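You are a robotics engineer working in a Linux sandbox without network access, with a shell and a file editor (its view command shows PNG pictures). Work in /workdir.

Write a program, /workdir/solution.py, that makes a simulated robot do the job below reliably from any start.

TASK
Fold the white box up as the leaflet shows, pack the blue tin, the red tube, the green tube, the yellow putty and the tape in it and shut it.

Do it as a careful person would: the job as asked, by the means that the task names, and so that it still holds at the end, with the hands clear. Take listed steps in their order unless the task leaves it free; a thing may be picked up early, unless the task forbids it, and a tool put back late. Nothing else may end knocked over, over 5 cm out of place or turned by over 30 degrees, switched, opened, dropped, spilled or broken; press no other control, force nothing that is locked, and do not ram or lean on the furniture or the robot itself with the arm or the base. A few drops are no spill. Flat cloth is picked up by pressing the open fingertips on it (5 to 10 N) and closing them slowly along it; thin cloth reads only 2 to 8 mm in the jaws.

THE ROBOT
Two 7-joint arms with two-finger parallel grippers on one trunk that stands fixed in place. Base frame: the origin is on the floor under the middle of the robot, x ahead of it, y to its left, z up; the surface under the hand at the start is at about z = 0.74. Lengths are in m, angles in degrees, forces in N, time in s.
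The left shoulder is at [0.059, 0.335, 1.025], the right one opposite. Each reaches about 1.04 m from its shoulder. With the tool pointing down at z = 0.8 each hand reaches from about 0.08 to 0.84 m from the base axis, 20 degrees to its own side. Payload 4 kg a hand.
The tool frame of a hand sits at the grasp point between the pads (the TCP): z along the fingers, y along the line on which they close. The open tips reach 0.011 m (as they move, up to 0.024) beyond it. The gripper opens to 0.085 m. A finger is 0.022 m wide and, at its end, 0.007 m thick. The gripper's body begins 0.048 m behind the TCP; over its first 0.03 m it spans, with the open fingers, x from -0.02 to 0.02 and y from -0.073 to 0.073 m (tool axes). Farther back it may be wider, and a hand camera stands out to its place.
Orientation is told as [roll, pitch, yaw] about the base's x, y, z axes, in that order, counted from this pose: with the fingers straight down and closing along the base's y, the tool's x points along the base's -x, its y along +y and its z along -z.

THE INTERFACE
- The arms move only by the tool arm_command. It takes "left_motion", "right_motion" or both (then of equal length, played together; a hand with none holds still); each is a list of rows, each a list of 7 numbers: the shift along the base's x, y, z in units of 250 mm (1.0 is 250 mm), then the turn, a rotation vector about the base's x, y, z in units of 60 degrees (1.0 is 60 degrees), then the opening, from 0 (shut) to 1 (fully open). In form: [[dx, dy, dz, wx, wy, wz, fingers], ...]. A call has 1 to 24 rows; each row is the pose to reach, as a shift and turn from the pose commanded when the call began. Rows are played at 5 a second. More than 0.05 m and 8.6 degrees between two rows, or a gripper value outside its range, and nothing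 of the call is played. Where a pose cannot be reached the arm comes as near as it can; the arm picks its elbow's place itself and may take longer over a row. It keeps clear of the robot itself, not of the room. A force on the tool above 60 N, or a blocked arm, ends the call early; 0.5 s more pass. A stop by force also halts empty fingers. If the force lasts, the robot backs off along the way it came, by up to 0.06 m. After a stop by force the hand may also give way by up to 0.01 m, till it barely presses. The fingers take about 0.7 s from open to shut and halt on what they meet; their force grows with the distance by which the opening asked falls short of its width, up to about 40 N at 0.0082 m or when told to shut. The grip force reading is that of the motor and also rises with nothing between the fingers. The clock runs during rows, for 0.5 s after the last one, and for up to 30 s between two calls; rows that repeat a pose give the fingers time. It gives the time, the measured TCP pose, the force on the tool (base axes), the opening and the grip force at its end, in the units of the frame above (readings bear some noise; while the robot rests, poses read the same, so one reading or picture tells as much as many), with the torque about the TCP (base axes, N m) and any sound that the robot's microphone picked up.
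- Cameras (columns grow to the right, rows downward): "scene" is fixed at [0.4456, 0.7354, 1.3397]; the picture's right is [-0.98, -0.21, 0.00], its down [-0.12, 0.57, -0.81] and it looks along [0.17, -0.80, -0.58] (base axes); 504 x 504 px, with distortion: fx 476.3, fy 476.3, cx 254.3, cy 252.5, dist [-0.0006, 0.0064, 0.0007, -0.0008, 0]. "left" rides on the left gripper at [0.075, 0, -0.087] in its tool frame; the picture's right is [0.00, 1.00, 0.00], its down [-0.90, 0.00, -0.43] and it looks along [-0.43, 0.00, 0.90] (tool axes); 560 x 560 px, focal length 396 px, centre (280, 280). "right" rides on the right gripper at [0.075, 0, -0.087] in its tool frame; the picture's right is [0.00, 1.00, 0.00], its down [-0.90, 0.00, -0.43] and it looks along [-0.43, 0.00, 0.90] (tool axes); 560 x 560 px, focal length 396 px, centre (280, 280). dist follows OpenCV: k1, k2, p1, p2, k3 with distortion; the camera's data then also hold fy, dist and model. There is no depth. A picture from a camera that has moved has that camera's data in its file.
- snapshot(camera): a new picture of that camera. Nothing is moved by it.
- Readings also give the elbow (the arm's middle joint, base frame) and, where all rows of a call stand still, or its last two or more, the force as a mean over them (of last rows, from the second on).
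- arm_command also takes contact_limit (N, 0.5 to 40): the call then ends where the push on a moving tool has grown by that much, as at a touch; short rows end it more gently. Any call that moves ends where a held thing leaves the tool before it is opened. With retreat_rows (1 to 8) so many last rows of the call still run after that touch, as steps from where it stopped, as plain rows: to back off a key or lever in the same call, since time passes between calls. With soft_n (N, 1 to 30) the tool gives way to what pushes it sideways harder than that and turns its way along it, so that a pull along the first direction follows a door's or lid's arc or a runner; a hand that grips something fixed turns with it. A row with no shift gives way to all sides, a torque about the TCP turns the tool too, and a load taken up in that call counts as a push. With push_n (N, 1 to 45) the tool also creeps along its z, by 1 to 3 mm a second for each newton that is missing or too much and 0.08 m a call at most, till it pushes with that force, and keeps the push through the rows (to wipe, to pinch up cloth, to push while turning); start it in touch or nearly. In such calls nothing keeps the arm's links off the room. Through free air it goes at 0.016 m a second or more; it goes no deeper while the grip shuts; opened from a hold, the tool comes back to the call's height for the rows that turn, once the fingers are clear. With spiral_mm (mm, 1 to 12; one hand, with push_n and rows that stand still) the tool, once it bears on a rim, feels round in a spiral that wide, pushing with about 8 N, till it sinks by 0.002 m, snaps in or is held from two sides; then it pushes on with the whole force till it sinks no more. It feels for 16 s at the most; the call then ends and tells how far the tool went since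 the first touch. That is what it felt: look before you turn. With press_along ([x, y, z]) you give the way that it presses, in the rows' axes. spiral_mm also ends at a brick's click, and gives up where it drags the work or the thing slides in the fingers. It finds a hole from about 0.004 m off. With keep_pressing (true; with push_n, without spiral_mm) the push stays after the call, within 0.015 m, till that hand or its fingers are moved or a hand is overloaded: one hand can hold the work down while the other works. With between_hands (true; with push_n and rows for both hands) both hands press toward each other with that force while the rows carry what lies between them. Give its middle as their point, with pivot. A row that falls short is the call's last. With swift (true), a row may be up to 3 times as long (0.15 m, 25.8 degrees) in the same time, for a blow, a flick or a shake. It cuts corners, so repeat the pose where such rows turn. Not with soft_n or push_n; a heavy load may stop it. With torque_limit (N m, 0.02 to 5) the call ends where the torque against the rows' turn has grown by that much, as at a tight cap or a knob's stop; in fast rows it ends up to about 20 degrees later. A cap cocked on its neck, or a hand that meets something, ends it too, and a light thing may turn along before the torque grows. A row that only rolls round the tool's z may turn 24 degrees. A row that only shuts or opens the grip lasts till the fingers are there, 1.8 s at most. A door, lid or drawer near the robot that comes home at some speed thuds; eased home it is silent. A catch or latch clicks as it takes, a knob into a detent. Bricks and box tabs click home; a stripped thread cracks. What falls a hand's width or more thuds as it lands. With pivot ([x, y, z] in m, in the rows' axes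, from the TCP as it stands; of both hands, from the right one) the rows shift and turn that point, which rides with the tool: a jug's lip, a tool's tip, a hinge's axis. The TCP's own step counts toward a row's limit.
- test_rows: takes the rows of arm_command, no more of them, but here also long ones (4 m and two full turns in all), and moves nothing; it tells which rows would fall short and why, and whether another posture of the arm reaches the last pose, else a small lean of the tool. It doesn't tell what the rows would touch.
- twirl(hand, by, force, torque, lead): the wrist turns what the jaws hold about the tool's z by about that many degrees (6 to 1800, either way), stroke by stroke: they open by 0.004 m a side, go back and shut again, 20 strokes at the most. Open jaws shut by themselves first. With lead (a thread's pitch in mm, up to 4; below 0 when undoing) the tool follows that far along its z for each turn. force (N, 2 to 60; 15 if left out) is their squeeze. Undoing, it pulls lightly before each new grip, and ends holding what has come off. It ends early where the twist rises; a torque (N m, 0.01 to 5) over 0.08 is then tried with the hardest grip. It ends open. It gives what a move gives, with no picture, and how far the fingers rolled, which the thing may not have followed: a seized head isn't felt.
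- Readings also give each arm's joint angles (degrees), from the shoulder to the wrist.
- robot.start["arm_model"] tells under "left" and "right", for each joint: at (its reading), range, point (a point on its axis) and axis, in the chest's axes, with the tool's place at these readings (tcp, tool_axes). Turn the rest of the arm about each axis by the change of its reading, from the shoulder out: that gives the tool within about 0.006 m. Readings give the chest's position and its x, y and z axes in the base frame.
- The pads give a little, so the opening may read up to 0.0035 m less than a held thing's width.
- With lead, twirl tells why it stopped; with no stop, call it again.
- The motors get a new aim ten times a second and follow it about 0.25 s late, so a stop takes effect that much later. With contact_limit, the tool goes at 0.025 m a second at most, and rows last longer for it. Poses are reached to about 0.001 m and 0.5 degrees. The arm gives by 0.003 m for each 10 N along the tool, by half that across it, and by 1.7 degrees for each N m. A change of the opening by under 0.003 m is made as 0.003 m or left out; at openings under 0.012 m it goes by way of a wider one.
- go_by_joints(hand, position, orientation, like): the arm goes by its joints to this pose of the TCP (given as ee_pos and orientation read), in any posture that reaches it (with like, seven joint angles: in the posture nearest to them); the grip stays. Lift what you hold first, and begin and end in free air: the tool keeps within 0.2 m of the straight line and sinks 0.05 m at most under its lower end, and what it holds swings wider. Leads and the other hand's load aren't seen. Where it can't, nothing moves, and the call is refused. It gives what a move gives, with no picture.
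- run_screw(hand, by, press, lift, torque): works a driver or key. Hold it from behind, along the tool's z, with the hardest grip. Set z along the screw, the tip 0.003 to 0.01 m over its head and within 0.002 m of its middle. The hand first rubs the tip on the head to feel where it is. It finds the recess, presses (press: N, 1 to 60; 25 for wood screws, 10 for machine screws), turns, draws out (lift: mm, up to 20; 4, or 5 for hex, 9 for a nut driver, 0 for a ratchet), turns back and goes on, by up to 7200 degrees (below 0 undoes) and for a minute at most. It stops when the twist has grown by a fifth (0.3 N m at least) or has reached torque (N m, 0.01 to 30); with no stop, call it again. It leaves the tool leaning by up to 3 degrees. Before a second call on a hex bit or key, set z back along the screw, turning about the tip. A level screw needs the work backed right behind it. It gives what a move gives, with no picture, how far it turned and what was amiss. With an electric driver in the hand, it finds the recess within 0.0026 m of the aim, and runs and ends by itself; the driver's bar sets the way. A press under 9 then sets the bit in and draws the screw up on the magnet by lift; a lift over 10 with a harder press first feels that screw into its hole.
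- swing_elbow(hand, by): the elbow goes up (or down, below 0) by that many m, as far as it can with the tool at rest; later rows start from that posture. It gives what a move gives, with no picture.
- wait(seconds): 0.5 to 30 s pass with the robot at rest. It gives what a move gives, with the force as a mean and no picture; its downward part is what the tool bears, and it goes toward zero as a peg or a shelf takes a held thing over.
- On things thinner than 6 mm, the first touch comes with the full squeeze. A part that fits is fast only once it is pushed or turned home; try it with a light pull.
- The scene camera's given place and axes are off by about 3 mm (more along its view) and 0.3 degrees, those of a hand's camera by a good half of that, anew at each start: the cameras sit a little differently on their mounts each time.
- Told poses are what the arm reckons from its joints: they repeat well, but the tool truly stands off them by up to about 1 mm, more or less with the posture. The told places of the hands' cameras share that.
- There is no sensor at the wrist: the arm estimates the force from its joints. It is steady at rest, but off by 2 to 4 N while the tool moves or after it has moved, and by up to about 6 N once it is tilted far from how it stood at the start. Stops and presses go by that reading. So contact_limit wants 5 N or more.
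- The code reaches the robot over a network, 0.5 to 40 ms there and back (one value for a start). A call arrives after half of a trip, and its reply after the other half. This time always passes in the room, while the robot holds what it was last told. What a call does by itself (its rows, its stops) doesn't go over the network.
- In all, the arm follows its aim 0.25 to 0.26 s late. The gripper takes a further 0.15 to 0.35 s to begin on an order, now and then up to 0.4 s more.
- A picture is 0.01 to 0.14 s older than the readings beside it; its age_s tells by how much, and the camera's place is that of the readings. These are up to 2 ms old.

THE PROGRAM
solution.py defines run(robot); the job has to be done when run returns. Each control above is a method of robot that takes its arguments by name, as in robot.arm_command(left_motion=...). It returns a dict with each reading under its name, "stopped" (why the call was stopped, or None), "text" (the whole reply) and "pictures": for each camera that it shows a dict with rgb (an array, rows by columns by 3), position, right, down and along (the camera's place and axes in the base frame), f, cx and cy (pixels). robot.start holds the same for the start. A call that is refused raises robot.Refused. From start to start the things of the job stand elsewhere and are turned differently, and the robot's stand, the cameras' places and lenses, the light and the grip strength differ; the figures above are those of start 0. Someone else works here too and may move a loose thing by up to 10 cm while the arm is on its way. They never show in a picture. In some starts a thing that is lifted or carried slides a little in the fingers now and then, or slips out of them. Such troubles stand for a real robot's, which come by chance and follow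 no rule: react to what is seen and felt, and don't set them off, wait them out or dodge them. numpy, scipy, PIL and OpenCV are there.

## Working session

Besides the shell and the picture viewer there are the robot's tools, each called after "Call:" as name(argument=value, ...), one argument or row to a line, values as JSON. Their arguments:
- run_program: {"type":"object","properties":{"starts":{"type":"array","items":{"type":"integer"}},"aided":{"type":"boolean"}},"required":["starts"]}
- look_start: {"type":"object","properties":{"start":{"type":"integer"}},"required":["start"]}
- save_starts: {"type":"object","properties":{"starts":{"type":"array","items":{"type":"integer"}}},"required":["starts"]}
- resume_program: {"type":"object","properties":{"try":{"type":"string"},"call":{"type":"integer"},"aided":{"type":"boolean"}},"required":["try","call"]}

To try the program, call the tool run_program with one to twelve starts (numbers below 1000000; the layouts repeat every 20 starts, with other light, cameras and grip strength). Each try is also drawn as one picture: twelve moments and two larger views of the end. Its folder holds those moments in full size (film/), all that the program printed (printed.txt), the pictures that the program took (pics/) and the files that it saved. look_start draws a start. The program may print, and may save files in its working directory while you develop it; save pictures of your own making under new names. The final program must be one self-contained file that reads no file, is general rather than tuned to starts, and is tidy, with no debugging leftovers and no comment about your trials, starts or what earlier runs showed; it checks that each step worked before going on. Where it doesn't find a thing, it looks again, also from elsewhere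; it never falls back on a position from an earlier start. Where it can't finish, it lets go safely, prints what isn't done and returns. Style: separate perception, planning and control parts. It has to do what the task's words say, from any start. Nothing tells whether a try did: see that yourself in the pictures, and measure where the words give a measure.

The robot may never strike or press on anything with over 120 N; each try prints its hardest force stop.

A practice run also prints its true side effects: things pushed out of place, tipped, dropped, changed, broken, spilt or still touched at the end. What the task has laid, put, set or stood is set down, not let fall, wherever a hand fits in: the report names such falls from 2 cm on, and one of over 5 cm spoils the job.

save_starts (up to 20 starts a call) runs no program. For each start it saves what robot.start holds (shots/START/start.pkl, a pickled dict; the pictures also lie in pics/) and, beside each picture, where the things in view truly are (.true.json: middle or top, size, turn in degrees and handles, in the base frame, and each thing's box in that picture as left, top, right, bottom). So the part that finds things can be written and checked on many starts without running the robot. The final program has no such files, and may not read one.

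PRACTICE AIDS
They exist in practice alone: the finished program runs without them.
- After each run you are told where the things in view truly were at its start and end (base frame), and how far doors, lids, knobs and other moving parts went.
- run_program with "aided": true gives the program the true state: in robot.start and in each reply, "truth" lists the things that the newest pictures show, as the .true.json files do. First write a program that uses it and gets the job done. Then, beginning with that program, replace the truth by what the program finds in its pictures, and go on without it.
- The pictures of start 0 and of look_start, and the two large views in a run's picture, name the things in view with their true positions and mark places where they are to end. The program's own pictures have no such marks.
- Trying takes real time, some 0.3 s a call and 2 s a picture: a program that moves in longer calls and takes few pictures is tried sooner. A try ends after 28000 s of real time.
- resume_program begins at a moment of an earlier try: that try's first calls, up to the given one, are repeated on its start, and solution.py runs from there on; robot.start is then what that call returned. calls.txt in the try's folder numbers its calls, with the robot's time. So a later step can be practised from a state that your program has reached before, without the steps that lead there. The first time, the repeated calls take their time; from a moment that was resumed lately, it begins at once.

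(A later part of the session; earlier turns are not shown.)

```bash
cd /workdir && wc -l src/*.py && cat src/00_head.py src/10_geometry.py
```

```text
   15 src/00_head.py
  262 src/10_geometry.py
  374 src/20_perception.py
  426 src/30_planning.py
  164 src/40_control.py
  616 src/50_job.py
 1857 total
"""Fold the white box, pack five things in it and shut it."""
import copy
import re
from contextlib import suppress
from functools import partial
from itertools import compress, islice, product
from typing import Callable, NamedTuple

import cv2
import numpy as np
from scipy.optimize import least_squares
from scipy.spatial.distance import cdist
from scipy.spatial.transform import Rotation


# ======================================================================================
# Geometry.  Lengths are in mm and angles in degrees; z is the height over the table.
# ======================================================================================

TABLE_Z = 740.0
CARD = 1.5
HANDS = ('left', 'right')
UP = np.array([0.0, 0.0, 1.0])
FULL_OPENING = 85.0
TIP_REACH = 24.0
WRIST_BACK = 333.5
SIDE = {'left': 1, 'right': -1}
AWAY = {'left': 180.0, 'right': -180.0}
OTHER = {'left': 'right', 'right': 'left'}


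def unit(vector):
    vector = np.asarray(vector, float)
    return vector / np.linalg.norm(vector)


def turn(axis, angle):
    return cv2.Rodrigues(unit(axis) * np.radians(angle))[0]


def heading(angle):
    return np.array([np.cos(np.radians(angle)), np.sin(np.radians(angle))])


def wrapped(angle, period=360.0):
    return (angle + period / 2) % period - period / 2


class Pose(NamedTuple):
    """A hand: the place of its shut fingertips, its yaw, the way its body leans, its opening."""
    x: float
    y: float
    z: float
    yaw: float = 0.0
    lean_x: float = 0.0
    lean_y: float = 0.0
    opening: float = 0.0

    @property
    def tip(self):
        return np.array(self[:3])

    @property
    def axes(self):
        lean = Rotation.from_rotvec([-self.lean_y, self.lean_x, 0.0], degrees=True).as_matrix()
        return lean @ turn(UP, self.yaw) @ np.diag([-1.0, 1.0, -1.0])

    def at(self, tip):
        return Pose(*tip, *self[3:])

    def shifted(self, shift):
        return self.at(self.tip + shift)

    def raised(self, z):
        return self._replace(z=z)

    def opened(self, opening):
        return self._replace(opening=opening)


def tip_setback(opening):
    """How far the fingertips draw back as the jaws open."""
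    return 56.9 - np.sqrt(57.15 ** 2 - (opening / 2 - 5.7) ** 2)


FINGER = [(0.0, s) for s in range(0, 40, 2)] + [(4.5, 0.0)] + [(11.5, s) for s in range(6, 40, 2)]
KNUCKLE = [(11.5 + 1.3 * s, 38.0 + s) for s in range(3, 16, 3)]
HAND = np.array([(x, y, -72) for x in (-20, 0, 20) for y in range(-72, 73, 18)]
                + [(*heading(angle) * 44, -s) for angle in range(0, 360, 24) for s in (76, 120, 160)]
                + [(x, y, -98) for x in range(-65, 98, 18) for y in (-25, -8, 8, 25)])


def finger_points(pose, section=FINGER, edges=(-11.0, 11.0)):
    """Points on the edges of both fingers, measured from the pose's tip."""
    setback = tip_setback(pose.opening)
    local = [(x, side * (pose.opening / 2 + y), -s - setback) for y, s in section for x in edges for side in (-1, 1)]
    return np.array(local) @ pose.axes.T


def jaw_points(pose):
    """Points all over the fingers, their knuckles and the gap between their tips, in the room."""
    gap = [(-y, 0.0) for y in np.arange(6, pose.opening / 2 + 3, 6)]
    return finger_points(pose, gap + FINGER + KNUCKLE, np.linspace(-11, 11, 5)) + pose.tip


def hand_points(pose):
    """Points on the palm, the wrist and the camera, in the room."""
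    return HAND @ pose.axes.T + pose.tip


class Panel(NamedTuple):
    """A stiff piece of the blank, in the flat blank's own frame (u across, v toward the lid)."""
    parent: str
    hinge: tuple
    outward: tuple
    outline: list


def _strip(v0, v1, half0, half1=None):
    half1 = half1 or half0
    return [(-half0, v0), (half0, v0), (half1, v1), (-half1, v1)]


def _panels():
    panels = {
        'base': Panel('', (0, 0), (0, 0), _strip(-75.7, 75.8, 81.2)),
        'front wall': Panel('base', (0, -75.7), (0, -1), _strip(-75.7, -124.1, 82.0)),
        'wall top': Panel('front wall', (0, -124.1), (0, -1), _strip(-124.1, -130.0, 80.0)),
        'inner wall': Panel('wall top', (0, -130.0), (0, -1), _strip(-130.0, -178.0, 78.5, 76.0)),
        'back wall': Panel('base', (0, 75.8), (0, 1), _strip(75.8, 124.3, 82.0)),
        'lid': Panel('back wall', (0, 124.3), (0, 1), _strip(124.3, 266.6, 77.1)),
        'flap': Panel('lid', (0, 266.6), (0, 1), _strip(266.6, 307.0, 71.0, 61.0)),
    }
    for name, s in (('near', 1), ('far', -1)):
        def sided(points):
            return [(s * u, v) for u, v in points]
        panels[name + ' side'] = Panel('base', (s * 81.2, 0), (s, 0), sided(
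            [(81.2, -72.7), (130, -72.7), (130, 72.7), (81.2, 72.7)]))
        panels[name + ' front ear'] = Panel(name + ' side', (s * 106, -72.7), (0, -1), sided(
            [(83.5, -72.7), (128, -72.7), (128, -113.7), (118, -132.7), (83.5, -132.7)]))
        panels[name + ' back ear'] = Panel(name + ' side', (s * 106, 72.7), (0, 1), sided(
            [(83.5, 72.7), (128, 72.7), (128, 108), (118, 127), (83.5, 127)]))
        panels[name + ' wing'] = Panel('lid', (s * 77.1, 195), (s, 0), sided(
            [(77.1, 130), (89, 134), (102, 146), (112, 161), (118, 174), (118, 244), (77.1, 259.5)]))
    return panels


PANELS = _panels()


class Box:
    """Where the box lies and how far each of its creases is folded."""

    def __init__(self, x, y, yaw, folds=None):
        self.x, self.y, self.yaw = x, y, yaw
        self.folds = {name: 0.0 for name in PANELS if name != 'base'} | (folds or {})
        self._frames = {'base': (turn(UP, yaw), np.array([x, y, CARD / 2]))}

    def folded(self, folds):
        return Box(self.x, self.y, self.yaw, self.folds | folds)

    def frame(self, name='base'):
        """Rotation and shift that take a panel's flat (u, v, 0) to its place in the room."""
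        if name not in self._frames:
            panel = PANELS[name]
            rotation, shift = self.frame(panel.parent)
            hinge = np.array([*panel.hinge, 0.0])
            fold = turn([panel.outward[1], -panel.outward[0], 0.0], self.folds[name])
            self._frames[name] = rotation @ fold, shift + rotation @ (hinge - fold @ hinge)
        return self._frames[name]

    def point(self, u, v, name='base'):
        rotation, shift = self.frame(name)
        return rotation @ [u, v, 0.0] + shift

    def outline(self, name):
        rotation, shift = self.frame(name)
        return np.array(PANELS[name].outline) @ rotation[:, :2].T + shift

    def footprint(self, names=PANELS):
        return [self.outline(name)[:, :2] for name in names]

    def way(self, u, v):
        return turn(UP, self.yaw) @ [u, v, 0.0]

    def local(self, points):
        return (np.asarray(points) - [self.x, self.y, 0.0]) @ turn(UP, self.yaw)

    def pose(self, u, v, z, yaw=0.0, lean=(0.0, 0.0), opening=0.0):
        """A hand's pose in the box's frame; at yaw 0 the jaws close along v."""
        x, y, _ = self.point(u, v)
        return Pose(x, y, z, yaw + wrapped(self.yaw - 180), *self.way(*lean)[:2], opening)


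def _block(length, width, height):
    return np.array([(x * (length / 2 - a), y * (width / 2 - b), height / 2 + z * (height / 2 - c))
                     for x in (-1, 1) for y in (-1, 1) for z in (-1, 1) for a, b, c in 2.0 - 2.0 * np.eye(3)])


def _ring(diameter, height):
    return np.array([(*heading(angle) * diameter / 2, z) for angle in range(0, 360, 15) for z in (0, height)])


def _tube_colours():
    """The cap and the upper half of the band of a tube that lies with its cap toward +x."""
    sections = [(43.5, 5.5, 11, 5.5, 360), (17, 10.5, 9.8, 8, 181), (-1, 11, 8.4, 8, 181)]
    return np.array([(x, wide * cos, z + high * sin)
                     for x, wide, z, high, arc in sections for cos, sin in map(heading, range(0, arc, 30))])


class Kind(NamedTuple):
    """A thing to pack: its size, the turn that leaves it the same, its coloured part, and that colour against the table's."""
    length: float
    width: float
    height: float
    period: float
    shape: np.ndarray
    yellow: tuple
    red: tuple


THINGS = {
    'blue tin': Kind(74, 50, 18, 180, _block(74, 50, 18), (-3.0, -0.33), (-1.0, -0.05)),
    'red tube': Kind(88, 28, 20, 360, _tube_colours(), (0.1, 3.0), (0.55, 3.0)),
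    'green tube': Kind(88, 28, 20, 360, _tube_colours(), (-0.1, 1.0), (-2.0, -0.24)),
    'yellow putty': Kind(44, 32, 17, 180, _block(44, 32, 17), (0.42, 3.0), (-0.05, 0.17)),
    'tape': Kind(46, 46, 18, 1, _ring(46, 18), (-0.45, 0.03), (0.19, 0.75)),
}


class Thing(NamedTuple):
    """How a thing lies: the middle of its underside, its yaw, and the tilt of one that has fallen."""
    name: str
    x: float
    y: float
    yaw: float
    z: float = 0.0
    pitch: float = 0.0
    roll: float = 0.0

    @property
    def kind(self):
        return THINGS[self.name]

    @property
    def flat(self):
        return self.pitch == self.roll == 0

    @property
    def axes(self):
        return Rotation.from_euler('xyz', [self.roll, self.pitch, self.yaw], degrees=True).as_matrix()

    @property
    def handle(self):
        """The point at which the fingers take hold."""
        return self.placed(np.array([16.0 if 'tube' in self.name else 0.0, 0.0, self.kind.height / 2]))

    def placed(self, points):
        return points @ self.axes.T + [self.x, self.y, self.z]

    def body(self, margin=0.0):
        """Points all through the thing, made wider by the margin."""
        x, y, z = np.mgrid[-1:1:15j, -1:1:9j, -1:1:4j].reshape(3, -1)
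        if self.name == 'tape':
            x, y = np.array([x, y]) / np.maximum(np.hypot(x, y), 1)
        if 'tube' in self.name:
            y, z = y * np.interp(x, (-1, 0, 0.7, 0.8), (1, 0.8, 0.8, 0.4)), z * np.interp(x, (-1, 0.7, 0.8), (0.1, 1, 0.5))
        length, width, height = self.kind[:3]
        return self.placed(np.c_[x * (length / 2 + margin), y * (width / 2 + margin), (z + 1) * height / 2])

    def footprint(self):
        return cv2.convexHull(self.body()[:, :2].astype(np.float32))[:, 0]

    def distance(self, other):
        return np.hypot(self.x - other.x, self.y - other.y)
```

```bash
cd /workdir && cat src/20_perception.py | head -420
```

```text
# ======================================================================================
# Perception
# ======================================================================================

MAP_ORIGIN = np.array([100.0, -760.0])
MAP_SIZE = np.array([880.0, 1520.0])
CARD_YELLOW = -0.18
EVIDENCE = 150.0
MOUNT_SPREAD = np.array([2.0, 2.0, 2.0, 0.2, 0.2, 0.2])


def colour_channels(rgb):
    """Yellowness, redness and lightness, as logarithms so that shade cancels out of the first two."""
    red, green, blue = np.moveaxis(np.log(rgb + 6), -1, 0)
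    return np.dstack([(red + green) / 2 - blue, red - green, (red + green + blue) / 3])


def table_colour(picture):
    """The table's colour to this camera: that of the yellower of the large bright areas."""
    colours = colour_channels(cv2.blur(picture['rgb'].astype(np.float32), (5, 5))).reshape(-1, 3)
    colours = colours[colours[:, 2] > np.percentile(colours[:, 2], 90) - 0.7]
    return np.median(colours[np.abs(colours[:, 0] - np.percentile(colours[:, 0], 80)) < 0.06], axis=0)


def card_likeness(yellow, light, darkest):
    """From 1 for white card to -1 for the table or the floor."""
    return np.where(light > darkest, np.clip(2 * yellow / CARD_YELLOW - 1, -1, 1), -1)


class View:
    """A picture from a hand with open jaws, and its camera's place in the working frame."""

    def __init__(self, picture, flip, table, camera):
        self.camera = camera
        self.position = np.array(picture['position']) * flip * 1000 - UP * TABLE_Z
        self.axes = np.array([picture[name] for name in ('right', 'down', 'along')]) * flip
        self.lens = np.array([[picture['f'], 0, picture['cx'] - 0.5], [0, picture['f'], picture['cy'] - 0.5], [0, 0, 1]])
        rgb = cv2.GaussianBlur(picture['rgb'].astype(np.float32), (0, 0), 0.9)
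        self.colour = (colour_channels(rgb) - table).astype(np.float32)
        warm = rgb[..., :2].mean(axis=2) + 6
        self.white = ((rgb[..., 2] + 6 - warm * np.exp(-table[0])) / np.exp(table[2])).astype(np.float32)
        row, column = np.indices(rgb.shape[:2])
        x, y = (column - picture['cx']) / picture['f'], (row - picture['cy']) / picture['f']
        fingers = (y > 0.11) & (np.abs(x) > 0.31 + 0.5 * np.maximum(y - 0.32, 0)) | (y > 0.6)
        self.clear = (~fingers).astype(np.float32)
        self.card = card_likeness(self.colour[..., 0], self.colour[..., 2], -1.1) * self.clear

    def remounted(self, error):
        """The view with the camera shifted (mm) and turned (degrees) in its own axes."""
        view = copy.copy(self)
        view.position = self.position + error[:3] @ self.axes
        view.axes = cv2.Rodrigues(np.radians(error[3:]))[0] @ self.axes
        return view

    def mirrored(self):
        view = copy.copy(self)
        view.position, view.axes = self.position * [1, -1, 1], self.axes * [1, -1, 1]
        return view

    def pixels(self, points):
        rays = (points - self.position) @ (self.lens @ self.axes).T
        return rays[..., :2] / rays[..., 2:]

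    def shadow(self, points):
        """The places on the table that the points hide."""
        return self.position[:2] + (points - self.position)[:, :2] * (
            self.position[2] / (self.position[2] - points[:, 2:]))

    def from_above(self, cell):
        """Maps of the table's plane (columns along x, rows along y): colour, and what was in sight."""
        plane = np.array([[cell, 0, 0], [0, cell, 0], [*MAP_ORIGIN, 0] - self.position]).T
        size = tuple(int(n) for n in MAP_SIZE / cell)
        colour, clear = (cv2.warpPerspective(image, self.lens @ self.axes @ plane, size,
                                             flags=cv2.WARP_INVERSE_MAP | cv2.INTER_LINEAR)
                         for image in (self.colour, self.clear))
        return *np.moveaxis(colour, -1, 0), clear > 0.99


def sample(image, pixels):
    pixels = pixels.astype(np.float32)
    flat = pixels.reshape(len(pixels), -1, 2)
    return cv2.remap(image, flat[..., 0], flat[..., 1], cv2.INTER_LINEAR).reshape(pixels.shape[:-1])


def drawn(polygons, shape):
    """A mask of the polygons."""
    mask = np.zeros(shape, np.uint8)
    for polygon in polygons:
        cv2.fillPoly(mask, [np.round(np.asarray(polygon) * 16).astype(np.int32)], 1, shift=4)
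    return mask


def distances(mask):
    return cv2.distanceTransform((mask == 0).astype(np.uint8), cv2.DIST_L2, 5)


def grown(mask, radius):
    return distances(mask) <= radius


def mapped(polygons):
    """A map of polygons on the table."""
    return drawn([polygon - MAP_ORIGIN for polygon in polygons], MAP_SIZE[::-1].astype(int))


# ---- the table

def bare_table(view, cell):
    yellow, red, light, seen = view.from_above(cell)
    return seen & (np.abs(yellow) < 0.09) & (np.abs(red) < 0.06) & (light > -0.65)


def table_edge(views):
    """The x at which the dark floor gives way to the table, or None."""
    votes = 0
    for view in views:
        _, _, light, seen = view.from_above(1)
        floor, table = seen & (light < -0.65), bare_table(view, 1)
        votes = votes + (floor[:, :-8] & table[:, 8:]).sum(axis=0)
    if votes.max() < 80:
        return None
    peak = np.argmax(votes)
    around = np.arange(max(peak - 10, 0), peak + 11)
    return MAP_ORIGIN[0] + 4 + np.average(around, weights=votes[around])


def taken_ground(views, box, things):
    """A map of all that is not known to be table, leaving out the box and the things."""
    free = np.any([bare_table(view, 1) for view in views], axis=0)
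    free |= grown(mapped(box.footprint()), 8) | grown(mapped([thing.footprint() for thing in things]), 16)
    return cv2.morphologyEx((~free).astype(np.uint8), cv2.MORPH_OPEN, np.ones((7, 7)))


# ---- the box

def rough_box(views, box, yaws):
    """The place and yaw at which the box's outline best covers what is white."""
    cell, half = 4, 85
    whites = []
    for view in views:
        yellow, _, light, seen = view.from_above(cell)
        whites.append(card_likeness(yellow, light, -0.65) * seen.astype(np.float32))
    best = (-np.inf, box)
    for yaw in yaws:
        turned, score = Box(box.x, box.y, yaw, box.folds), 0
        for view, white in zip(views, whites):
            inside = drawn([(view.shadow(turned.outline(name)) - [box.x, box.y]) / cell + half for name in PANELS],
                           (2 * half + 1, 2 * half + 1))
            pattern = 2 * inside.astype(np.float32) - grown(inside, 6)
            score = score + cv2.filter2D(white, -1, pattern, borderType=cv2.BORDER_CONSTANT)
        _, top, _, where = cv2.minMaxLoc(score)
        if top > best[0]:
            best = (top, Box(*MAP_ORIGIN + cell * np.array(where), yaw, box.folds))
    return best[1]


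def _rim_points():
    """For each panel, points along its outline (u, v, 0), the outline's direction and the way out."""
    rims = {}
    for name, panel in PANELS.items():
        corners = np.array([(*corner, 0.0) for corner in panel.outline])
        rows = []
        for a, b in zip(corners, np.roll(corners, -1, axis=0)):
            along = unit(b - a)
            out = np.cross(along, UP) * np.sign(np.cross(along, UP) @ (a - corners.mean(axis=0)))
            count = int(np.linalg.norm(b - a) / 6)
            rows += [(a + (b - a) * k / count, along, out) for k in range(1, count)]
        rims[name] = np.array(rows)
    return rims


RIMS = _rim_points()


def rim(box, view):
    """The rim points of the panels, on the face that is turned to the camera, with their directions."""
    parts = []
    for name in PANELS:
        rotation, shift = box.frame(name)
        part = RIMS[name] @ rotation.T
        part[:, 0] += shift + rotation[:, 2] * np.sign((view.position - shift) @ rotation[:, 2]) * CARD / 2
        parts.append(part)
    return np.moveaxis(np.concatenate(parts), 1, 0)


def rim_pixels(box, view):
    """The rim points in the picture, with the directions along the rim and out of the panel."""
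    points, along, out = rim(box, view)
    pixels = view.pixels(points)
    along = view.pixels(points + along) - pixels
    along /= np.linalg.norm(along, axis=1, keepdims=True)
    across = along[:, ::-1] * [1, -1]
    return pixels, along, across * np.sign(np.sum(across * (view.pixels(points + out) - pixels), axis=1))[:, None]


def silhouette(box, view):
    return drawn([view.pixels(box.outline(name)) for name in PANELS], view.white.shape)


def outline_matches(box, view, reach):
    """Rim points on the box's silhouette, and where within reach the white really ends."""
    pixels, along, out = rim_pixels(box, view)
    covered = silhouette(box, view).astype(np.float32)
    probe = pixels[:, None] + out[:, None] * np.array([-4.0, 3.5, 7.0, -reach - 3.0, reach + 3.0])[:, None]
    cover = sample(covered, probe)
    chosen = np.flatnonzero((cover[:, 0] > 0.5) & (cover[:, 1:3].max(axis=1) < 0.5)
                            & (sample(view.clear, probe).min(axis=1) > 0.99))
    if not len(chosen):
        return chosen, np.zeros((0, 2)), np.zeros((0, 2)), np.zeros(0, bool)
    offsets = np.arange(-reach - 2, reach + 2.25, 0.25)
    lines = pixels[chosen, None] + out[chosen, None] * offsets[:, None]
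    profile = np.mean([sample(view.white, lines + along[chosen, None] * side) for side in range(-3, 4)], axis=0)
    fall = profile[:, :-16] - profile[:, 16:]
    peak = fall.max(axis=1, keepdims=True)
    near = (np.abs(offsets[8:-8] - offsets[8:-8][fall.argmax(axis=1), None]) < 3) * np.maximum(fall - 0.6 * peak, 1e-9)
    offset = (near * offsets[8:-8]).sum(axis=1) / near.sum(axis=1)
    return chosen, pixels[chosen] + out[chosen] * offset[:, None], out[chosen], peak[:, 0] > 0.04


def fit_box(views, box, cameras=()):
    """Fits the box's place, and the mounts of the named cameras, to the silhouettes.

    Gives the box, the mounts' errors and the share of the silhouette that was found in its place.
    """
    start = np.array([box.x, box.y, box.yaw, *np.zeros(6 * len(cameras))])
    spread = np.array([1e3] * 3 + list(MOUNT_SPREAD) * len(cameras))

    def unpacked(values):
        errors = dict(zip(cameras, values[3:].reshape(-1, 6)))
        return (Box(*values[:3], box.folds), errors,
                [view.remounted(errors[view.camera]) if errors else view for view in views])

    def misses(values, matches):
        trial, _, seen = unpacked(values)
        return np.concatenate([np.sum((view.pixels(rim(trial, view)[0][chosen]) - ends) * out, axis=1)[found]
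                               for view, (chosen, ends, out, found) in zip(seen, matches)])

    values = start
    for reach in (10, 5, 3):
        trial, _, seen = unpacked(values)
        matches = [outline_matches(trial, view, reach) for view in seen]
        values = least_squares(lambda v: np.r_[misses(v, matches), (v - start) / spread], values, loss='cauchy',
                               f_scale=reach / 3, x_scale='jac', max_nfev=8).x
    share = np.sum(np.abs(misses(values, matches)) < 2) / max(sum(len(match[0]) for match in matches), 100)
    return *unpacked(values)[:2], share


def card_covered(box, views):
    """How many more pixels of card than of anything else lie in the box's silhouettes."""
    return sum(np.vdot(view.card, silhouette(box, view)) for view in views)


def refolded(views, box, ranges):
    """The box with the one fold changed that the silhouettes speak most against, or None if all agree."""
    best = (EVIDENCE, None)
    for name, angles in ranges.items():
        trials = [box.folded({name: angle}) for angle in angles]
        covered = np.array([card_covered(trial, views) for trial in trials])
        gain = covered.max() - covered[np.abs(angles - box.folds[name]) <= 4].max()
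        if gain > best[0]:
            best = (gain, trials[covered.argmax()])
    return best[1]


def find_box(views, box, folds):
    """The box, folded as far on its way to the given folds as the views show, or None."""
    ranges = {name: np.linspace(angle, box.folds[name], 25) for name, angle in folds.items() if angle > box.folds[name] + 6}
    trials = []
    for k in (0, 12, 24) if ranges else (0,):
        trial = box.folded(folds | {name: angles[k] for name, angles in ranges.items()})
        trial, _, share = fit_box(views, rough_box(views, trial, box.yaw + np.arange(-24, 25, 4)))
        trials.append((card_covered(trial, views) - EVIDENCE * (k > 0), share, trial))
    _, share, box = max(trials, key=lambda trial: trial[0])
    for _ in range(2 * len(ranges)):
        other = refolded(views, box, ranges)
        if not other:
            break
        box, _, share = fit_box(views, other)
    return box if share > 0.4 else None


# ---- the things

TILT_DOUBT = 0.2
DIRECTIONS = np.array([heading(angle) for angle in range(0, 360, 10)]).T


class Patch:
    """A coloured patch in a view, by its outermost points in all directions, as they lie on the table's plane."""

    def __init__(self, view, points):
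        self.view = view
        self.corners = points[np.argmax(points @ DIRECTIONS, axis=0)]
        self.reach = np.sum(self.corners * DIRECTIONS.T, axis=1) + 0.5

    def middle(self, z):
        """The point at height z that hides the patch's middle."""
        middle, camera = np.array([*DIRECTIONS @ self.reach * 2 / len(self.reach), 0.0]), self.view.position
        return camera + (middle - camera) * (1 - z / camera[2])

    def overreach(self, points):
        """In all directions, how far the points reach beyond the patch."""
        return (self.view.shadow(points) @ DIRECTIONS).max(axis=0) - self.reach

    def cut_off(self, box):
        """In all directions, whether the patch ends at the edge of a wall."""
        edges = rim(box, self.view)[0]
        return cdist(self.corners, self.view.shadow(edges[edges[:, 2] > 25])).min(axis=1, initial=np.inf) < 6


def patches(view, kind):
    """The patches of the thing's colour that are wholly in the picture and not too small."""
    yellow, red, light, seen = view.from_above(1)
    match = seen & (light > -2.0) & (yellow > kind.yellow[0]) & (yellow < kind.yellow[1])
    match &= (red > kind.red[0]) & (red < kind.red[1])
    match = cv2.morphologyEx(match.astype(np.uint8), cv2.MORPH_OPEN, np.ones((3, 3)))
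    count, labels = cv2.connectedComponents(grown(match, 11).astype(np.uint8))
    hidden = grown(~seen, 3)
    rows, columns = np.nonzero(match)
    for label in range(1, count):
        own = labels[rows, columns] == label
        if own.sum() > 200 and not hidden[rows[own], columns[own]].any():
            yield Patch(view, np.c_[columns[own], rows[own]] + MAP_ORIGIN)


def find_thing(views, name, z=0.0):
    """The thing, lying flat at height z, that best explains a patch of its colour, or None."""
    best = (None, 1.4)
    for patch in (patch for view in views for patch in patches(view, THINGS[name])):
        def misses(values):
            excess = patch.overreach(Thing(name, *values, z).placed(THINGS[name].shape))
            return excess - np.clip(excess.mean(), -0.5, 1.5)

        middle = patch.middle(z + 10)[:2]
        yaws = sorted(range(0, 360, 20), key=lambda yaw: np.std(np.add(*misses([*middle, yaw]).reshape(2, -1))))
        for yaw in yaws[:4]:
            fit = least_squares(misses, [*middle, yaw], max_nfev=12)
            misfit = np.sqrt(np.mean(fit.fun ** 2))
            if misfit < best[1]:
                best = (Thing(name, *fit.x, z), misfit)
    return best[0]


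def fit_fallen(group, cut_off, start, tilting):
    """Fits a thing's place, its height and perhaps its tilt to the patches.  Gives the misfit and the thing."""
    def misses(values):
        points = Thing(start.name, *values).placed(start.kind.shape)
        excess = np.concatenate([patch.overreach(points) for patch in group]) - 0.5
        return np.where(cut_off & (excess > 0), 0.1 * excess, excess)

    count = 4 if not tilting else 5 if 'tube' in start.name else 6
    fit = least_squares(misses, start[1:1 + count], loss='soft_l1', x_scale=[1, 1, 3, 2, 4, 4][:count], max_nfev=25)
    return np.sqrt(2 * fit.cost / len(fit.fun)), Thing(start.name, *fit.x)


def find_fallen(views, name, box):
    """The thing, however it lies, that best explains the patches that several views show at one place, or None."""
    found = [patch for view in views for patch in patches(view, THINGS[name])]
    middles = np.reshape([patch.middle(20) for patch in found], (-1, 3))
    tilts = [None, (0, 0)] + [(0, 90), (89, 0), (0, 35), (35, 0)] * ('tube' not in name)
    best = (None, 1.3)
    for near in np.unique(cdist(middles, middles) < 35, axis=0):
        group = list(compress(found, near))
        cut_off = np.concatenate([patch.cut_off(box) for patch in group])
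        for tilt, yaw in product(tilts, range(5, 360, 45)) if len(group) > 1 else ():
            start = Thing(name, 0, 0, yaw, 0, *tilt or ())
            x, y, z = middles[near].mean(axis=0) - start.placed(start.kind.shape).mean(axis=0)
            misfit, thing = fit_fallen(group, cut_off, start._replace(x=x, y=y, z=z), bool(tilt))
            misfit += TILT_DOUBT * bool(tilt)
            if misfit < best[1] and (thing.flat or abs(thing.axes[2, 2]) < 0.97):
                best = (thing._replace(z=0.0) if thing.flat and thing.z < 7 else thing, misfit)
    return best[0]
```

```bash
cd /workdir && cat src/30_planning.py
```

```text
# ======================================================================================
# Planning
# ======================================================================================

def fold_path(box, name, place, hand, depth, first, last, floor=1.5, end=None, scoop=False):
    """Poses in which the fingers push a panel round its crease, from one angle to another.

    place is a point (u, v) on the crease, and end the outermost panel that goes along.  The
    fingers' leading corner runs depth inside the free edge; while that edge is low they
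    rise from the floor with it.  With scoop, the pad of the outer finger does the pushing.
    """
    panel = PANELS[name]
    rotation, _ = box.frame(panel.parent)
    hinge, outward, onward = box.point(*place, panel.parent), rotation @ [*panel.outward, 0.0], rotation @ UP
    plane = np.array([outward, onward])
    edge = max((box.outline(end or name) - hinge) @ plane.T, key=np.linalg.norm)
    length = np.linalg.norm(edge)
    points = finger_points(hand)
    if scoop:
        points = points[points @ hand.axes[:, 1] * (hand.axes[:, 1] @ outward) > 0]
    tips = points[points @ hand.axes[:, 2] > -tip_setback(hand.opening) - 0.1]
    lying = onward[2] > 0.5
    corner = (tips[np.argmin(tips @ outward)] if lying else tips.mean(axis=0)) @ plane.T @ plane
    poses = []
    for angle in steps(first, last, 350 / length):
        cos, sin = heading(angle)
        along, ahead = outward * cos + onward * sin, onward * cos - outward * sin
        on_panel = (points - corner) @ along <= depth - 2
        lead = ((points - corner) @ ahead)[on_panel].max() + CARD / 2
        tip = hinge + along * (length - depth) - ahead * lead - corner
        risen = 0.7 * max(length * sin - edge[1], 0.0) if lying and floor > 0 and angle < 60 else 0.0
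        low = floor + risen - tip[2] - points[:, 2].min()
        poses.append(hand.at(tip + hand.axes[:, 2] * max(low, 0.0) / hand.axes[2, 2]))
    return poses


def outside(box, name, pose):
    """The pose moved away from the panel, so that the fingers can sink past its edge."""
    panel = PANELS[name]
    rotation, _ = box.frame(panel.parent)
    away, margin = (-rotation @ UP, 16.0) if name.endswith('ear') else (rotation @ [*panel.outward, 0.0], 8.0)
    away = unit(away * [1, 1, 0])
    overlap = (box.outline(name) @ away).max() - ((finger_points(pose) + pose.tip) @ away).min()
    return pose.shifted(away * max(overlap + margin, 0.0))


def tip_path(box, name, grip, hand, angles):
    """Poses in which a leaning finger lifts the near side's edge (at v = grip) round a flap's crease."""
    panel = PANELS[name]
    hinge = box.point(*panel.hinge)
    axis = np.cross(UP, box.way(*panel.outward))
    edge = box.point(130.0, grip)
    poses = []
    for angle in angles:
        tilt = turn(axis, angle)
        touch = hinge + tilt @ (edge - hinge)
        inward = hand.axes[:, 0] * -np.sign(hand.axes[:, 0] @ box.way(1, 0))
        poses.append(hand.at(touch - inward * 11.0 + hand.axes[:, 2] * 6.8 / inward[2]))
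    return poses


def pad_at(pose, side, point):
    """The pose moved so that the pad's tip of the finger on that side is at the point."""
    across = pose.axes[:, 1] * np.sign(pose.axes[:, 1] @ side)
    return pose.at(point - across * pose.opening / 2 + pose.axes[:, 2] * tip_setback(pose.opening))


def inner_wall_point(box, front, bend, depth, u=0.0):
    """A point on the inner wall's outer face, with the front wall up and the rest bent over."""
    top = np.interp(bend, (20, 45, 95, 155, 180), (2, 10, 18, 20, 50))
    box = box.folded({'front wall': front, 'wall top': top, 'inner wall': bend - top})
    return box.point(u, -178 + depth, 'inner wall') - box.frame('inner wall')[0] @ UP * CARD / 2


def roll_path(box, stations, depth):
    """The outer finger rolls the front wall's top over.  Stations: front, bend, lean, opening."""
    return [pad_at(box.pose(0, 0, 0, 180, (0, lean), opening), box.way(0, -1),
                   inner_wall_point(box, front, bend, depth))
            for front, bend, lean, opening in between(stations)]


def behind_front(box, front):
    """The open hand astride the front wall's bent top, with its outer fingertip against the wall."""
    box = box.folded({'front wall': front})
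    spot = box.point(-42, -112, 'front wall') - box.frame('front wall')[0] @ UP * CARD / 2
    return pad_at(box.pose(0, 0, 0, 180, (-8, -38), 80), box.way(0, -1), spot)


def tuck_path(box, stations, depth):
    """The outer finger backs the upright front wall while the other one presses the inner wall down.

    Stations: the inner wall's bend, and the hand's lean along u and v.
    """
    wall = box.folded({'front wall': 90}).point(-42, -112, 'front wall') - box.way(0, CARD / 2)
    poses = []
    for bend, *lean in between(stations):
        pose = box.pose(0, 0, 0, 180, lean)
        point = inner_wall_point(box, 90, bend, depth, -42)
        inward = pose.axes[:, 1] * np.sign(pose.axes[:, 1] @ box.way(0, 1))
        poses.append(pad_at(pose.opened((point - wall) @ box.way(0, 1) / (inward @ box.way(0, 1))), inward, point))
    return poses


def against(box, name, u, v, hand):
    """The hand's pose with its fingers against the panel's outer face, their tips over (u, v)."""
    rotation, _ = box.frame(name)
    along, inward = rotation @ [*PANELS[name].outward, 0.0], rotation @ UP
    spot = box.point(u, v, name)
    points = finger_points(hand)
    on_panel = points @ along <= ((box.outline(name) - spot) @ along).max()
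    return hand.at(spot - inward * ((points[on_panel] @ inward).max() + CARD / 2))


def behind_lid(box, back, lid, reach, lean):
    """The shut fingers against the lid's outer face, so far from its hinge."""
    hand = box.pose(0, 0, 0, -180, (0, lean))
    return against(box.folded({'back wall': back, 'lid': lid}), 'lid', 0, 124.3 + reach, hand)


def astride_hinge(box, lid, opening=62.0):
    """The open hand with one pad behind the back wall and the other fingertip on the lid."""
    slope = heading(90 - lid)
    drop = 13.0
    reach = np.sqrt(opening ** 2 - (drop * slope[0]) ** 2) - drop * slope[1]
    lean = np.degrees(np.arctan2(drop + reach * slope[1], reach * slope[0]))
    behind = box.folded({'back wall': 90}).point(0, 124.3 - drop + CARD / 2, 'back wall') + box.way(0, CARD / 2)
    return pad_at(box.pose(0, 0, 0, -180, (0, lean), opening), box.way(0, 1), behind)


def on_flap(box, lid, flap, reach):
    """The shut fingers with their leading edge on the flap's outer face."""
    box = box.folded({'back wall': 90, 'lid': lid, 'flap': flap})
    hand = box.pose(0, 0, 0, 270, (0, -22))
    leading = hand.axes[:, 0] * np.sign(hand.axes[:, 0] @ box.way(0, 1)) * 11.0
    return hand.at(box.point(0, 266.6 + reach, 'flap') - box.frame('flap')[0] @ UP * CARD / 2 - leading)


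def between(stations, size=8.0):
    """The rows of a table with rows put in between, so that no value jumps by more than size."""
    rows = [np.array(stations[0], float)]
    for station in stations[1:]:
        count = int(np.ceil(np.abs(station - rows[-1]).max() / size))
        rows += list(np.linspace(rows[-1], station, count + 1)[1:])
    return rows


def steps(first, last, size=8.0):
    return np.linspace(first, last, int(np.ceil(abs(last - first) / size)) + 1)


# ---- reach

def stretch(hand, pose):
    """The distance from the shoulder to the wrist."""
    return np.linalg.norm(pose.tip - pose.axes[:, 2] * WRIST_BACK - [59, 335 * SIDE[hand], 285])


def wrist_turn(hand, pose):
    """The last joint's angle, roughly, while the elbow is up."""
    return 177 - pose.yaw * SIDE[hand] + np.degrees(np.arctan2(pose.y * SIDE[hand] - 335, pose.x - 59))


def lean_under(box):
    """The lean of a hand that reaches under the overhanging edge, with its wrist clear of the trunk."""
    return min(np.degrees(np.arcsin((box.point(148, 0)[0] - 105) / WRIST_BACK)), 20.0), 0.0


def in_reach(hand, pose):
    return 270 < stretch(hand, pose) < 712 and -125 < wrist_turn(hand, pose) < 170 and pose.yaw * SIDE[hand] < 275


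def reaching(hand, pose, reach=700):
    """The pose, leaning toward the shoulder as far as it must to be in reach."""
    toward = unit([59 - pose.x, 335 * SIDE[hand] - pose.y]) * 2
    for _ in range(25):
        if stretch(hand, pose) > reach:
            pose = pose._replace(lean_x=pose.lean_x + toward[0], lean_y=pose.lean_y + toward[1])
    return pose


# ---- looking

class Station(NamedTuple):
    """A place from which the left hand's camera sees much of the table; the right hand's is opposite."""
    x: float
    y: float
    z: float
    yaw: float
    lean: float

    def pose(self, hand):
        return Pose(self.x, self.y * SIDE[hand], self.z, self.yaw * SIDE[hand], self.lean, 0, FULL_OPENING)


STATIONS = [Station(470, 260, 330, 0, -12), Station(440, 260, 300, 180, 0), Station(470, 430, 330, 22, -12),
            Station(440, 430, 300, 180, 0), Station(540, 160, 300, 0, -20), Station(440, 160, 300, 180, 0)]


def viewpoints(box, turned):
    """For each hand, a pose over its half of the box; turned round, the cameras' errors show."""
    v = box.local(np.vstack([box.outline(name) for name in PANELS]))[:, 1]
    middle = Box(*box.point(0, (v.min() + v.max()) / 2)[:2], 180 + np.clip(wrapped(box.yaw - 180), -50, 50))
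    yaw, way = (0, -1) if turned else (180, 1)
    poses = {'left': middle.pose(0, -95, 0, yaw, (4 * way, 0), FULL_OPENING),
             'right': middle.pose(-25 * way, 95, 0, -yaw, (0, 0), FULL_OPENING)}
    return {hand: pose._replace(yaw=pose.yaw + SIDE[hand] * max(wrist_turn(hand, pose) - 168, 0))
            for hand, pose in poses.items()}


def viewpoints_round(hand, x, y):
    """Three poses over a place, from which the camera sees it from all sides."""
    first = wrist_turn(hand, Pose(x, y, 0)) - 160
    return [Pose(x, y, 0, min(first + spin, 270) * SIDE[hand], opening=FULL_OPENING) for spin in (240, 120, 0)]


# ---- sliding the blank

CORNERS = {'left': (-89, -146), 'right': (-80.5, 278)}
DRAG_SPOTS = {'left': (-10, -100), 'right': (-10, 225)}


def on_the_way(box, goal, share):
    return Box(box.x + share * (goal.x - box.x), box.y + share * (goal.y - box.y),
               box.yaw + share * wrapped(goal.yaw - box.yaw), box.folds)


def plan_slide(box, goal):
    """The next stage on the blank's way, and for each hand the height of what it bears on and its path.

    A hand pushes in a corner of the far edge if its end of the blank is to come nearer.  Else it
    drags that end by friction, and then the blank lags behind the finger.
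    """
    shifts = {hand: goal.point(*spot) - box.point(*spot) for hand, spot in DRAG_SPOTS.items()}
    inward, along = on_the_way(box, goal, 0.5).frame()[0].T[:2]
    dragging = [hand for hand, shift in shifts.items() if shift @ inward < 0.4 * abs(shift @ along) - 3]
    stage = on_the_way(box, goal, min([1.0] + [100 / np.linalg.norm(shifts[hand]) for hand in dragging]))
    plan = {}
    for hand in HANDS:
        u, v = DRAG_SPOTS[hand] if hand in dragging else CORNERS[hand]
        shift = stage.point(u, v) - box.point(u, v)
        slip = 0.4 * shift + 6 * unit(shift) if hand in dragging else box.way(5, 0)
        first = -slip / 2 if hand in dragging else -slip
        path = [on_the_way(box, stage, share).pose(u, v, 0, AWAY[hand]).shifted(first + share * slip)
                for share in np.linspace(0, 1, 7)]
        lean = max((reaching(hand, pose)[4:6] for pose in path), key=np.linalg.norm)
        plan[hand] = CARD if hand in dragging else 0.0, [Pose(*pose[:4], *lean) for pose in path]
    return stage, plan


# ---- picking and placing

UNKNOWN_HEIGHT = 26.0
SLOTS = {'blue tin': (18, -35), 'red tube': (22, 17), 'green tube': (22, 55), 'yellow putty': (-49, 39), 'tape': (-47, -21)}


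class Grip(NamedTuple):
    """How a hand holds a thing: its turn against the thing, and its lean in the thing's frame."""
    hand: str
    turn: float
    lean: tuple = (0, 0)

    def width(self, thing):
        if 'tube' in thing.name:
            return 21.0
        return thing.kind.length if self.turn % 180 == 90 else thing.kind.width

    def pose(self, thing, gap=0.0):
        """The hand at the thing, with so much gap on either side of it."""
        width, middle = self.width(thing), 130 * SIDE[self.hand]
        x, y, _ = thing.handle
        lean = turn(UP, thing.yaw)[:2, :2] @ self.lean
        pose = Pose(x, y, 0, middle + wrapped(thing.yaw + self.turn - middle), *lean, width)
        low = finger_points(pose.opened(width - 3))[:, 2].min()
        return pose.raised(thing.z + 4 - low).opened(min(width + 2 * gap, FULL_OPENING))


class Carry(NamedTuple):
    """A way to take a thing to its goal; gap is the room between each open jaw and the thing."""
    thing: Thing
    goal: Thing
    grip: Grip
    gap: float


def grips(thing, turns, leaning):
    """For each hand and turn, the most upright grip that reaches the thing."""
    leans = [(along, across) for along in (0, 9, -9, 18, -18, 28, -28) for across in (0, 7, -7)] if leaning else [(0, 0)]
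    for hand in HANDS:
        for spin in turns:
            options = (Grip(hand, spin, tuple(turn(UP, spin)[:2, :2] @ lean)) for lean in leans)
            yield from islice((grip for grip in options if in_reach(hand, grip.pose(thing).shifted(UP * 30))), 1)


class Relief:
    """A map of how high all that is on the table stands."""

    def __init__(self, ground, box, things):
        rims = [RIMS[name][:, 0] @ box.frame(name)[0].T + box.frame(name)[1] for name in PANELS]
        points = np.vstack(rims + [thing.body(-2) for thing in things])
        columns, rows = np.clip(points[:, :2] - MAP_ORIGIN + 0.5, 0, MAP_SIZE - 1).astype(int).T
        heights = ground * np.float32(UNKNOWN_HEIGHT)
        np.maximum.at(heights, (rows, columns), points[:, 2])
        self.heights = {margin: cv2.dilate(heights, np.ones((2 * margin + 1,) * 2)) for margin in (3, 10, 20)}

    def headroom(self, points, margin):
        """How far the points are above all that lies within the margin round them."""
        return np.min(points[:, 2] - sample(self.heights[margin], points[:, :2] - MAP_ORIGIN))

    def admits(self, pose):
        """Whether a hand can come down to the pose."""
        return self.headroom(jaw_points(pose), 3) > 0 and self.headroom(hand_points(pose), 10) > 8

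    def room(self, z):
        """A map of the distance from all that stands higher than z."""
        return distances(self.heights[3] > z) + 3


def plan_carry(thing, goals, turns, leaning, relief, suits=lambda hand, pose: True):
    """A way to the first of the goals that can be reached with the hand in a pose that suits, or None."""
    if not thing.flat:
        return None
    ways_round = [thing._replace(yaw=yaw) for yaw in (0, 30, -30, 60, -60, 90)] if thing.name == 'tape' else [thing]
    options = []
    for start in ways_round:
        for grip in grips(start, turns, leaning):
            options += [(start, grip, gap) for gap in (12, 8, 5, 3) if relief.admits(grip.pose(start, gap))][:1]
    options.sort(key=lambda option: (np.hypot(*option[1].lean) // 4, option[2] < 8, -SIDE[option[1].hand] * thing.y,
                                     abs(option[1].pose(option[0]).yaw - 160 * SIDE[option[1].hand])))
    for start, grip, gap in options:
        for goal in goals:
            if in_reach(grip.hand, grip.pose(goal).shifted(UP * 60)) and suits(grip.hand, grip.pose(goal)):
                return Carry(start, goal, grip, gap)
    return None


def refined(carry, thing):
    """The plan fitted to where the thing is seen now, or None if that is elsewhere."""
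    spin = wrapped(thing.yaw - carry.thing.yaw, thing.kind.period)
    if thing.distance(carry.thing) > 4 or abs(spin) > 6 or abs(thing.z - carry.thing.z) > 4 or not thing.flat:
        return None
    return carry._replace(thing=thing._replace(yaw=carry.thing.yaw + spin))


def plan_packing(thing, relief, box):
    """A way to the thing's place in the box, or None.  The tubes' caps point away from the robot."""
    x, y, _ = box.point(*SLOTS[thing.name])
    goals = [Thing(thing.name, x, y, box.yaw - spin, CARD) for spin in ((180,) if 'tube' in thing.name else (180, 0))]
    turns = (90, 270) if thing.name == 'blue tin' else (0, 180)
    return plan_carry(thing, goals, turns, False, relief, lambda hand, pose: 75 < pose.yaw * SIDE[hand] < 195)


def carry_path(carry, relief, box):
    """Poses that take the thing low over the table, round behind the raised lid, over the box's walls and down near its goal."""
    start, end = carry.grip.pose(carry.thing), carry.grip.pose(carry.goal)
    corners = [start.tip, end.tip]
    first, last = box.local(start.tip)[1], box.local(end.tip)[1]
    if box.folds['back wall'] > 10 and min(first, last) < 130 < max(first, last):
        corners[1:1] = [box.point(-163 if 'tube' in carry.thing.name else -150, max(v, 90)) for v in (first, last)]
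    places = np.array(between([corner[:2] for corner in corners], 20))
    load = (carry.thing.body() - start.tip) @ start.axes

    def points(pose):
        return np.vstack([load @ pose.axes.T + pose.tip, jaw_points(pose), hand_points(pose)])

    poses = [reaching(carry.grip.hand, Pose(*place, end.z + 30, *rest, start.opening), 712).raised(end.z)
             for place, rest in zip(places, np.linspace(start[3:6], end[3:6], len(places)))]
    rises = [max(9 - relief.headroom(points(pose), 20), 30) for pose in poses]
    rises[0] = max(rises[0], start.z - end.z + 10)
    return ([pose.shifted(UP * max(rises[max(k - 1, 0):k + 2])) for k, pose in enumerate(poses)]
            + [end.shifted(UP * max(6 - relief.headroom(points(end), 3), 28))])


def plan_rake(thing, relief):
    """A hand, and its poses at both ends of a stroke that draws the thing toward free room, or None.

    The poses are at the height of the thing's top.  A thing that stands on edge is drawn over.
    """
    body = thing.body()
    room = relief.room(body[:, 2].min() + 10)
    top = body[np.linalg.norm(body[:, :2] - thing.handle[:2], axis=1) < 13, 2].max()

    def promise(angle):
        way = heading(angle)
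        spots = np.vstack([body[:, :2] + way * stroke for stroke in (8, 16, 24, 32)]) - MAP_ORIGIN
        return np.minimum(sample(room, spots), 25).mean() + 10 * abs(way @ thing.axes[:2, 2])

    for angle in sorted(range(0, 360, 15), key=promise, reverse=True):
        for offset, hand, spin in product((-8, -4, 0, 4, 8), HANDS[::1 if thing.y > 0 else -1], (0, 180)):
            yaw = 130 * SIDE[hand] + wrapped(angle + spin - 130 * SIDE[hand])
            start = reaching(hand, Pose(*thing.handle[:2] + heading(angle) * offset, top, yaw))
            end = start.shifted([*heading(angle) * 30, 0])
            if all(in_reach(hand, pose) and relief.admits(pose.shifted(UP * 6)) for pose in (start, end)):
                return hand, start, end
    return None


def work_zone(box, flat, tray):
    """A map of the table that the box and the fingers will pass over."""
    way = [cv2.convexHull(np.vstack(on_the_way(box, flat, share).footprint()).astype(np.float32))[:, 0]
           for share in np.linspace(0, 1, 12)]
    scoops = [np.array([stand.point(u, v)[:2] for u, v in _strip(0, end, 25)]) for stand, end in ((flat, -235), (tray, 365))]
    folding = flat.footprint() + tray.footprint(['base', 'lid', 'far wing', 'flap']) + scoops
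    return (grown(mapped(way), 8) | grown(mapped(folding), 32)).astype(np.uint8)


def parking_places(thing, relief, zone, edge):
    """Free places for the thing within easy reach, the nearest first."""
    radius = np.hypot(thing.kind.length, thing.kind.width) / 2
    spots = np.array([(x, y) for x in np.arange(edge + 70, 780, 12) for y in np.arange(-560, 561, 12)])
    free = (sample(relief.room(10), spots - MAP_ORIGIN) > radius + 16) & (np.hypot(spots[:, 0] - 59, abs(spots[:, 1]) - 335) < 670)
    spots = sorted(spots[free], key=lambda spot: np.hypot(spot[0] - thing.x, spot[1] - thing.y))
    yaw = 0.0 if thing.name == 'tape' else thing.yaw - np.clip(wrapped(thing.yaw, thing.kind.period), -120, 120)
    places = (Thing(thing.name, x, y, yaw) for x, y in spots)
    return list(islice((place for place in places if not lies_in(place, zone, 10)), 150))


def lies_in(thing, zone, margin=0.0):
    return sample(zone, thing.body(margin)[:, :2] - MAP_ORIGIN).any()


def lies_in_box(thing, box):
    """Whether the thing lies inside the walls, out of the way of the lid, its wings and its flap."""
    u, v, z = box.local(thing.body()).T
    return np.abs(u).max() < 76 and -66 < v.min() and v.max() < 78 and z.max() < 45
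```

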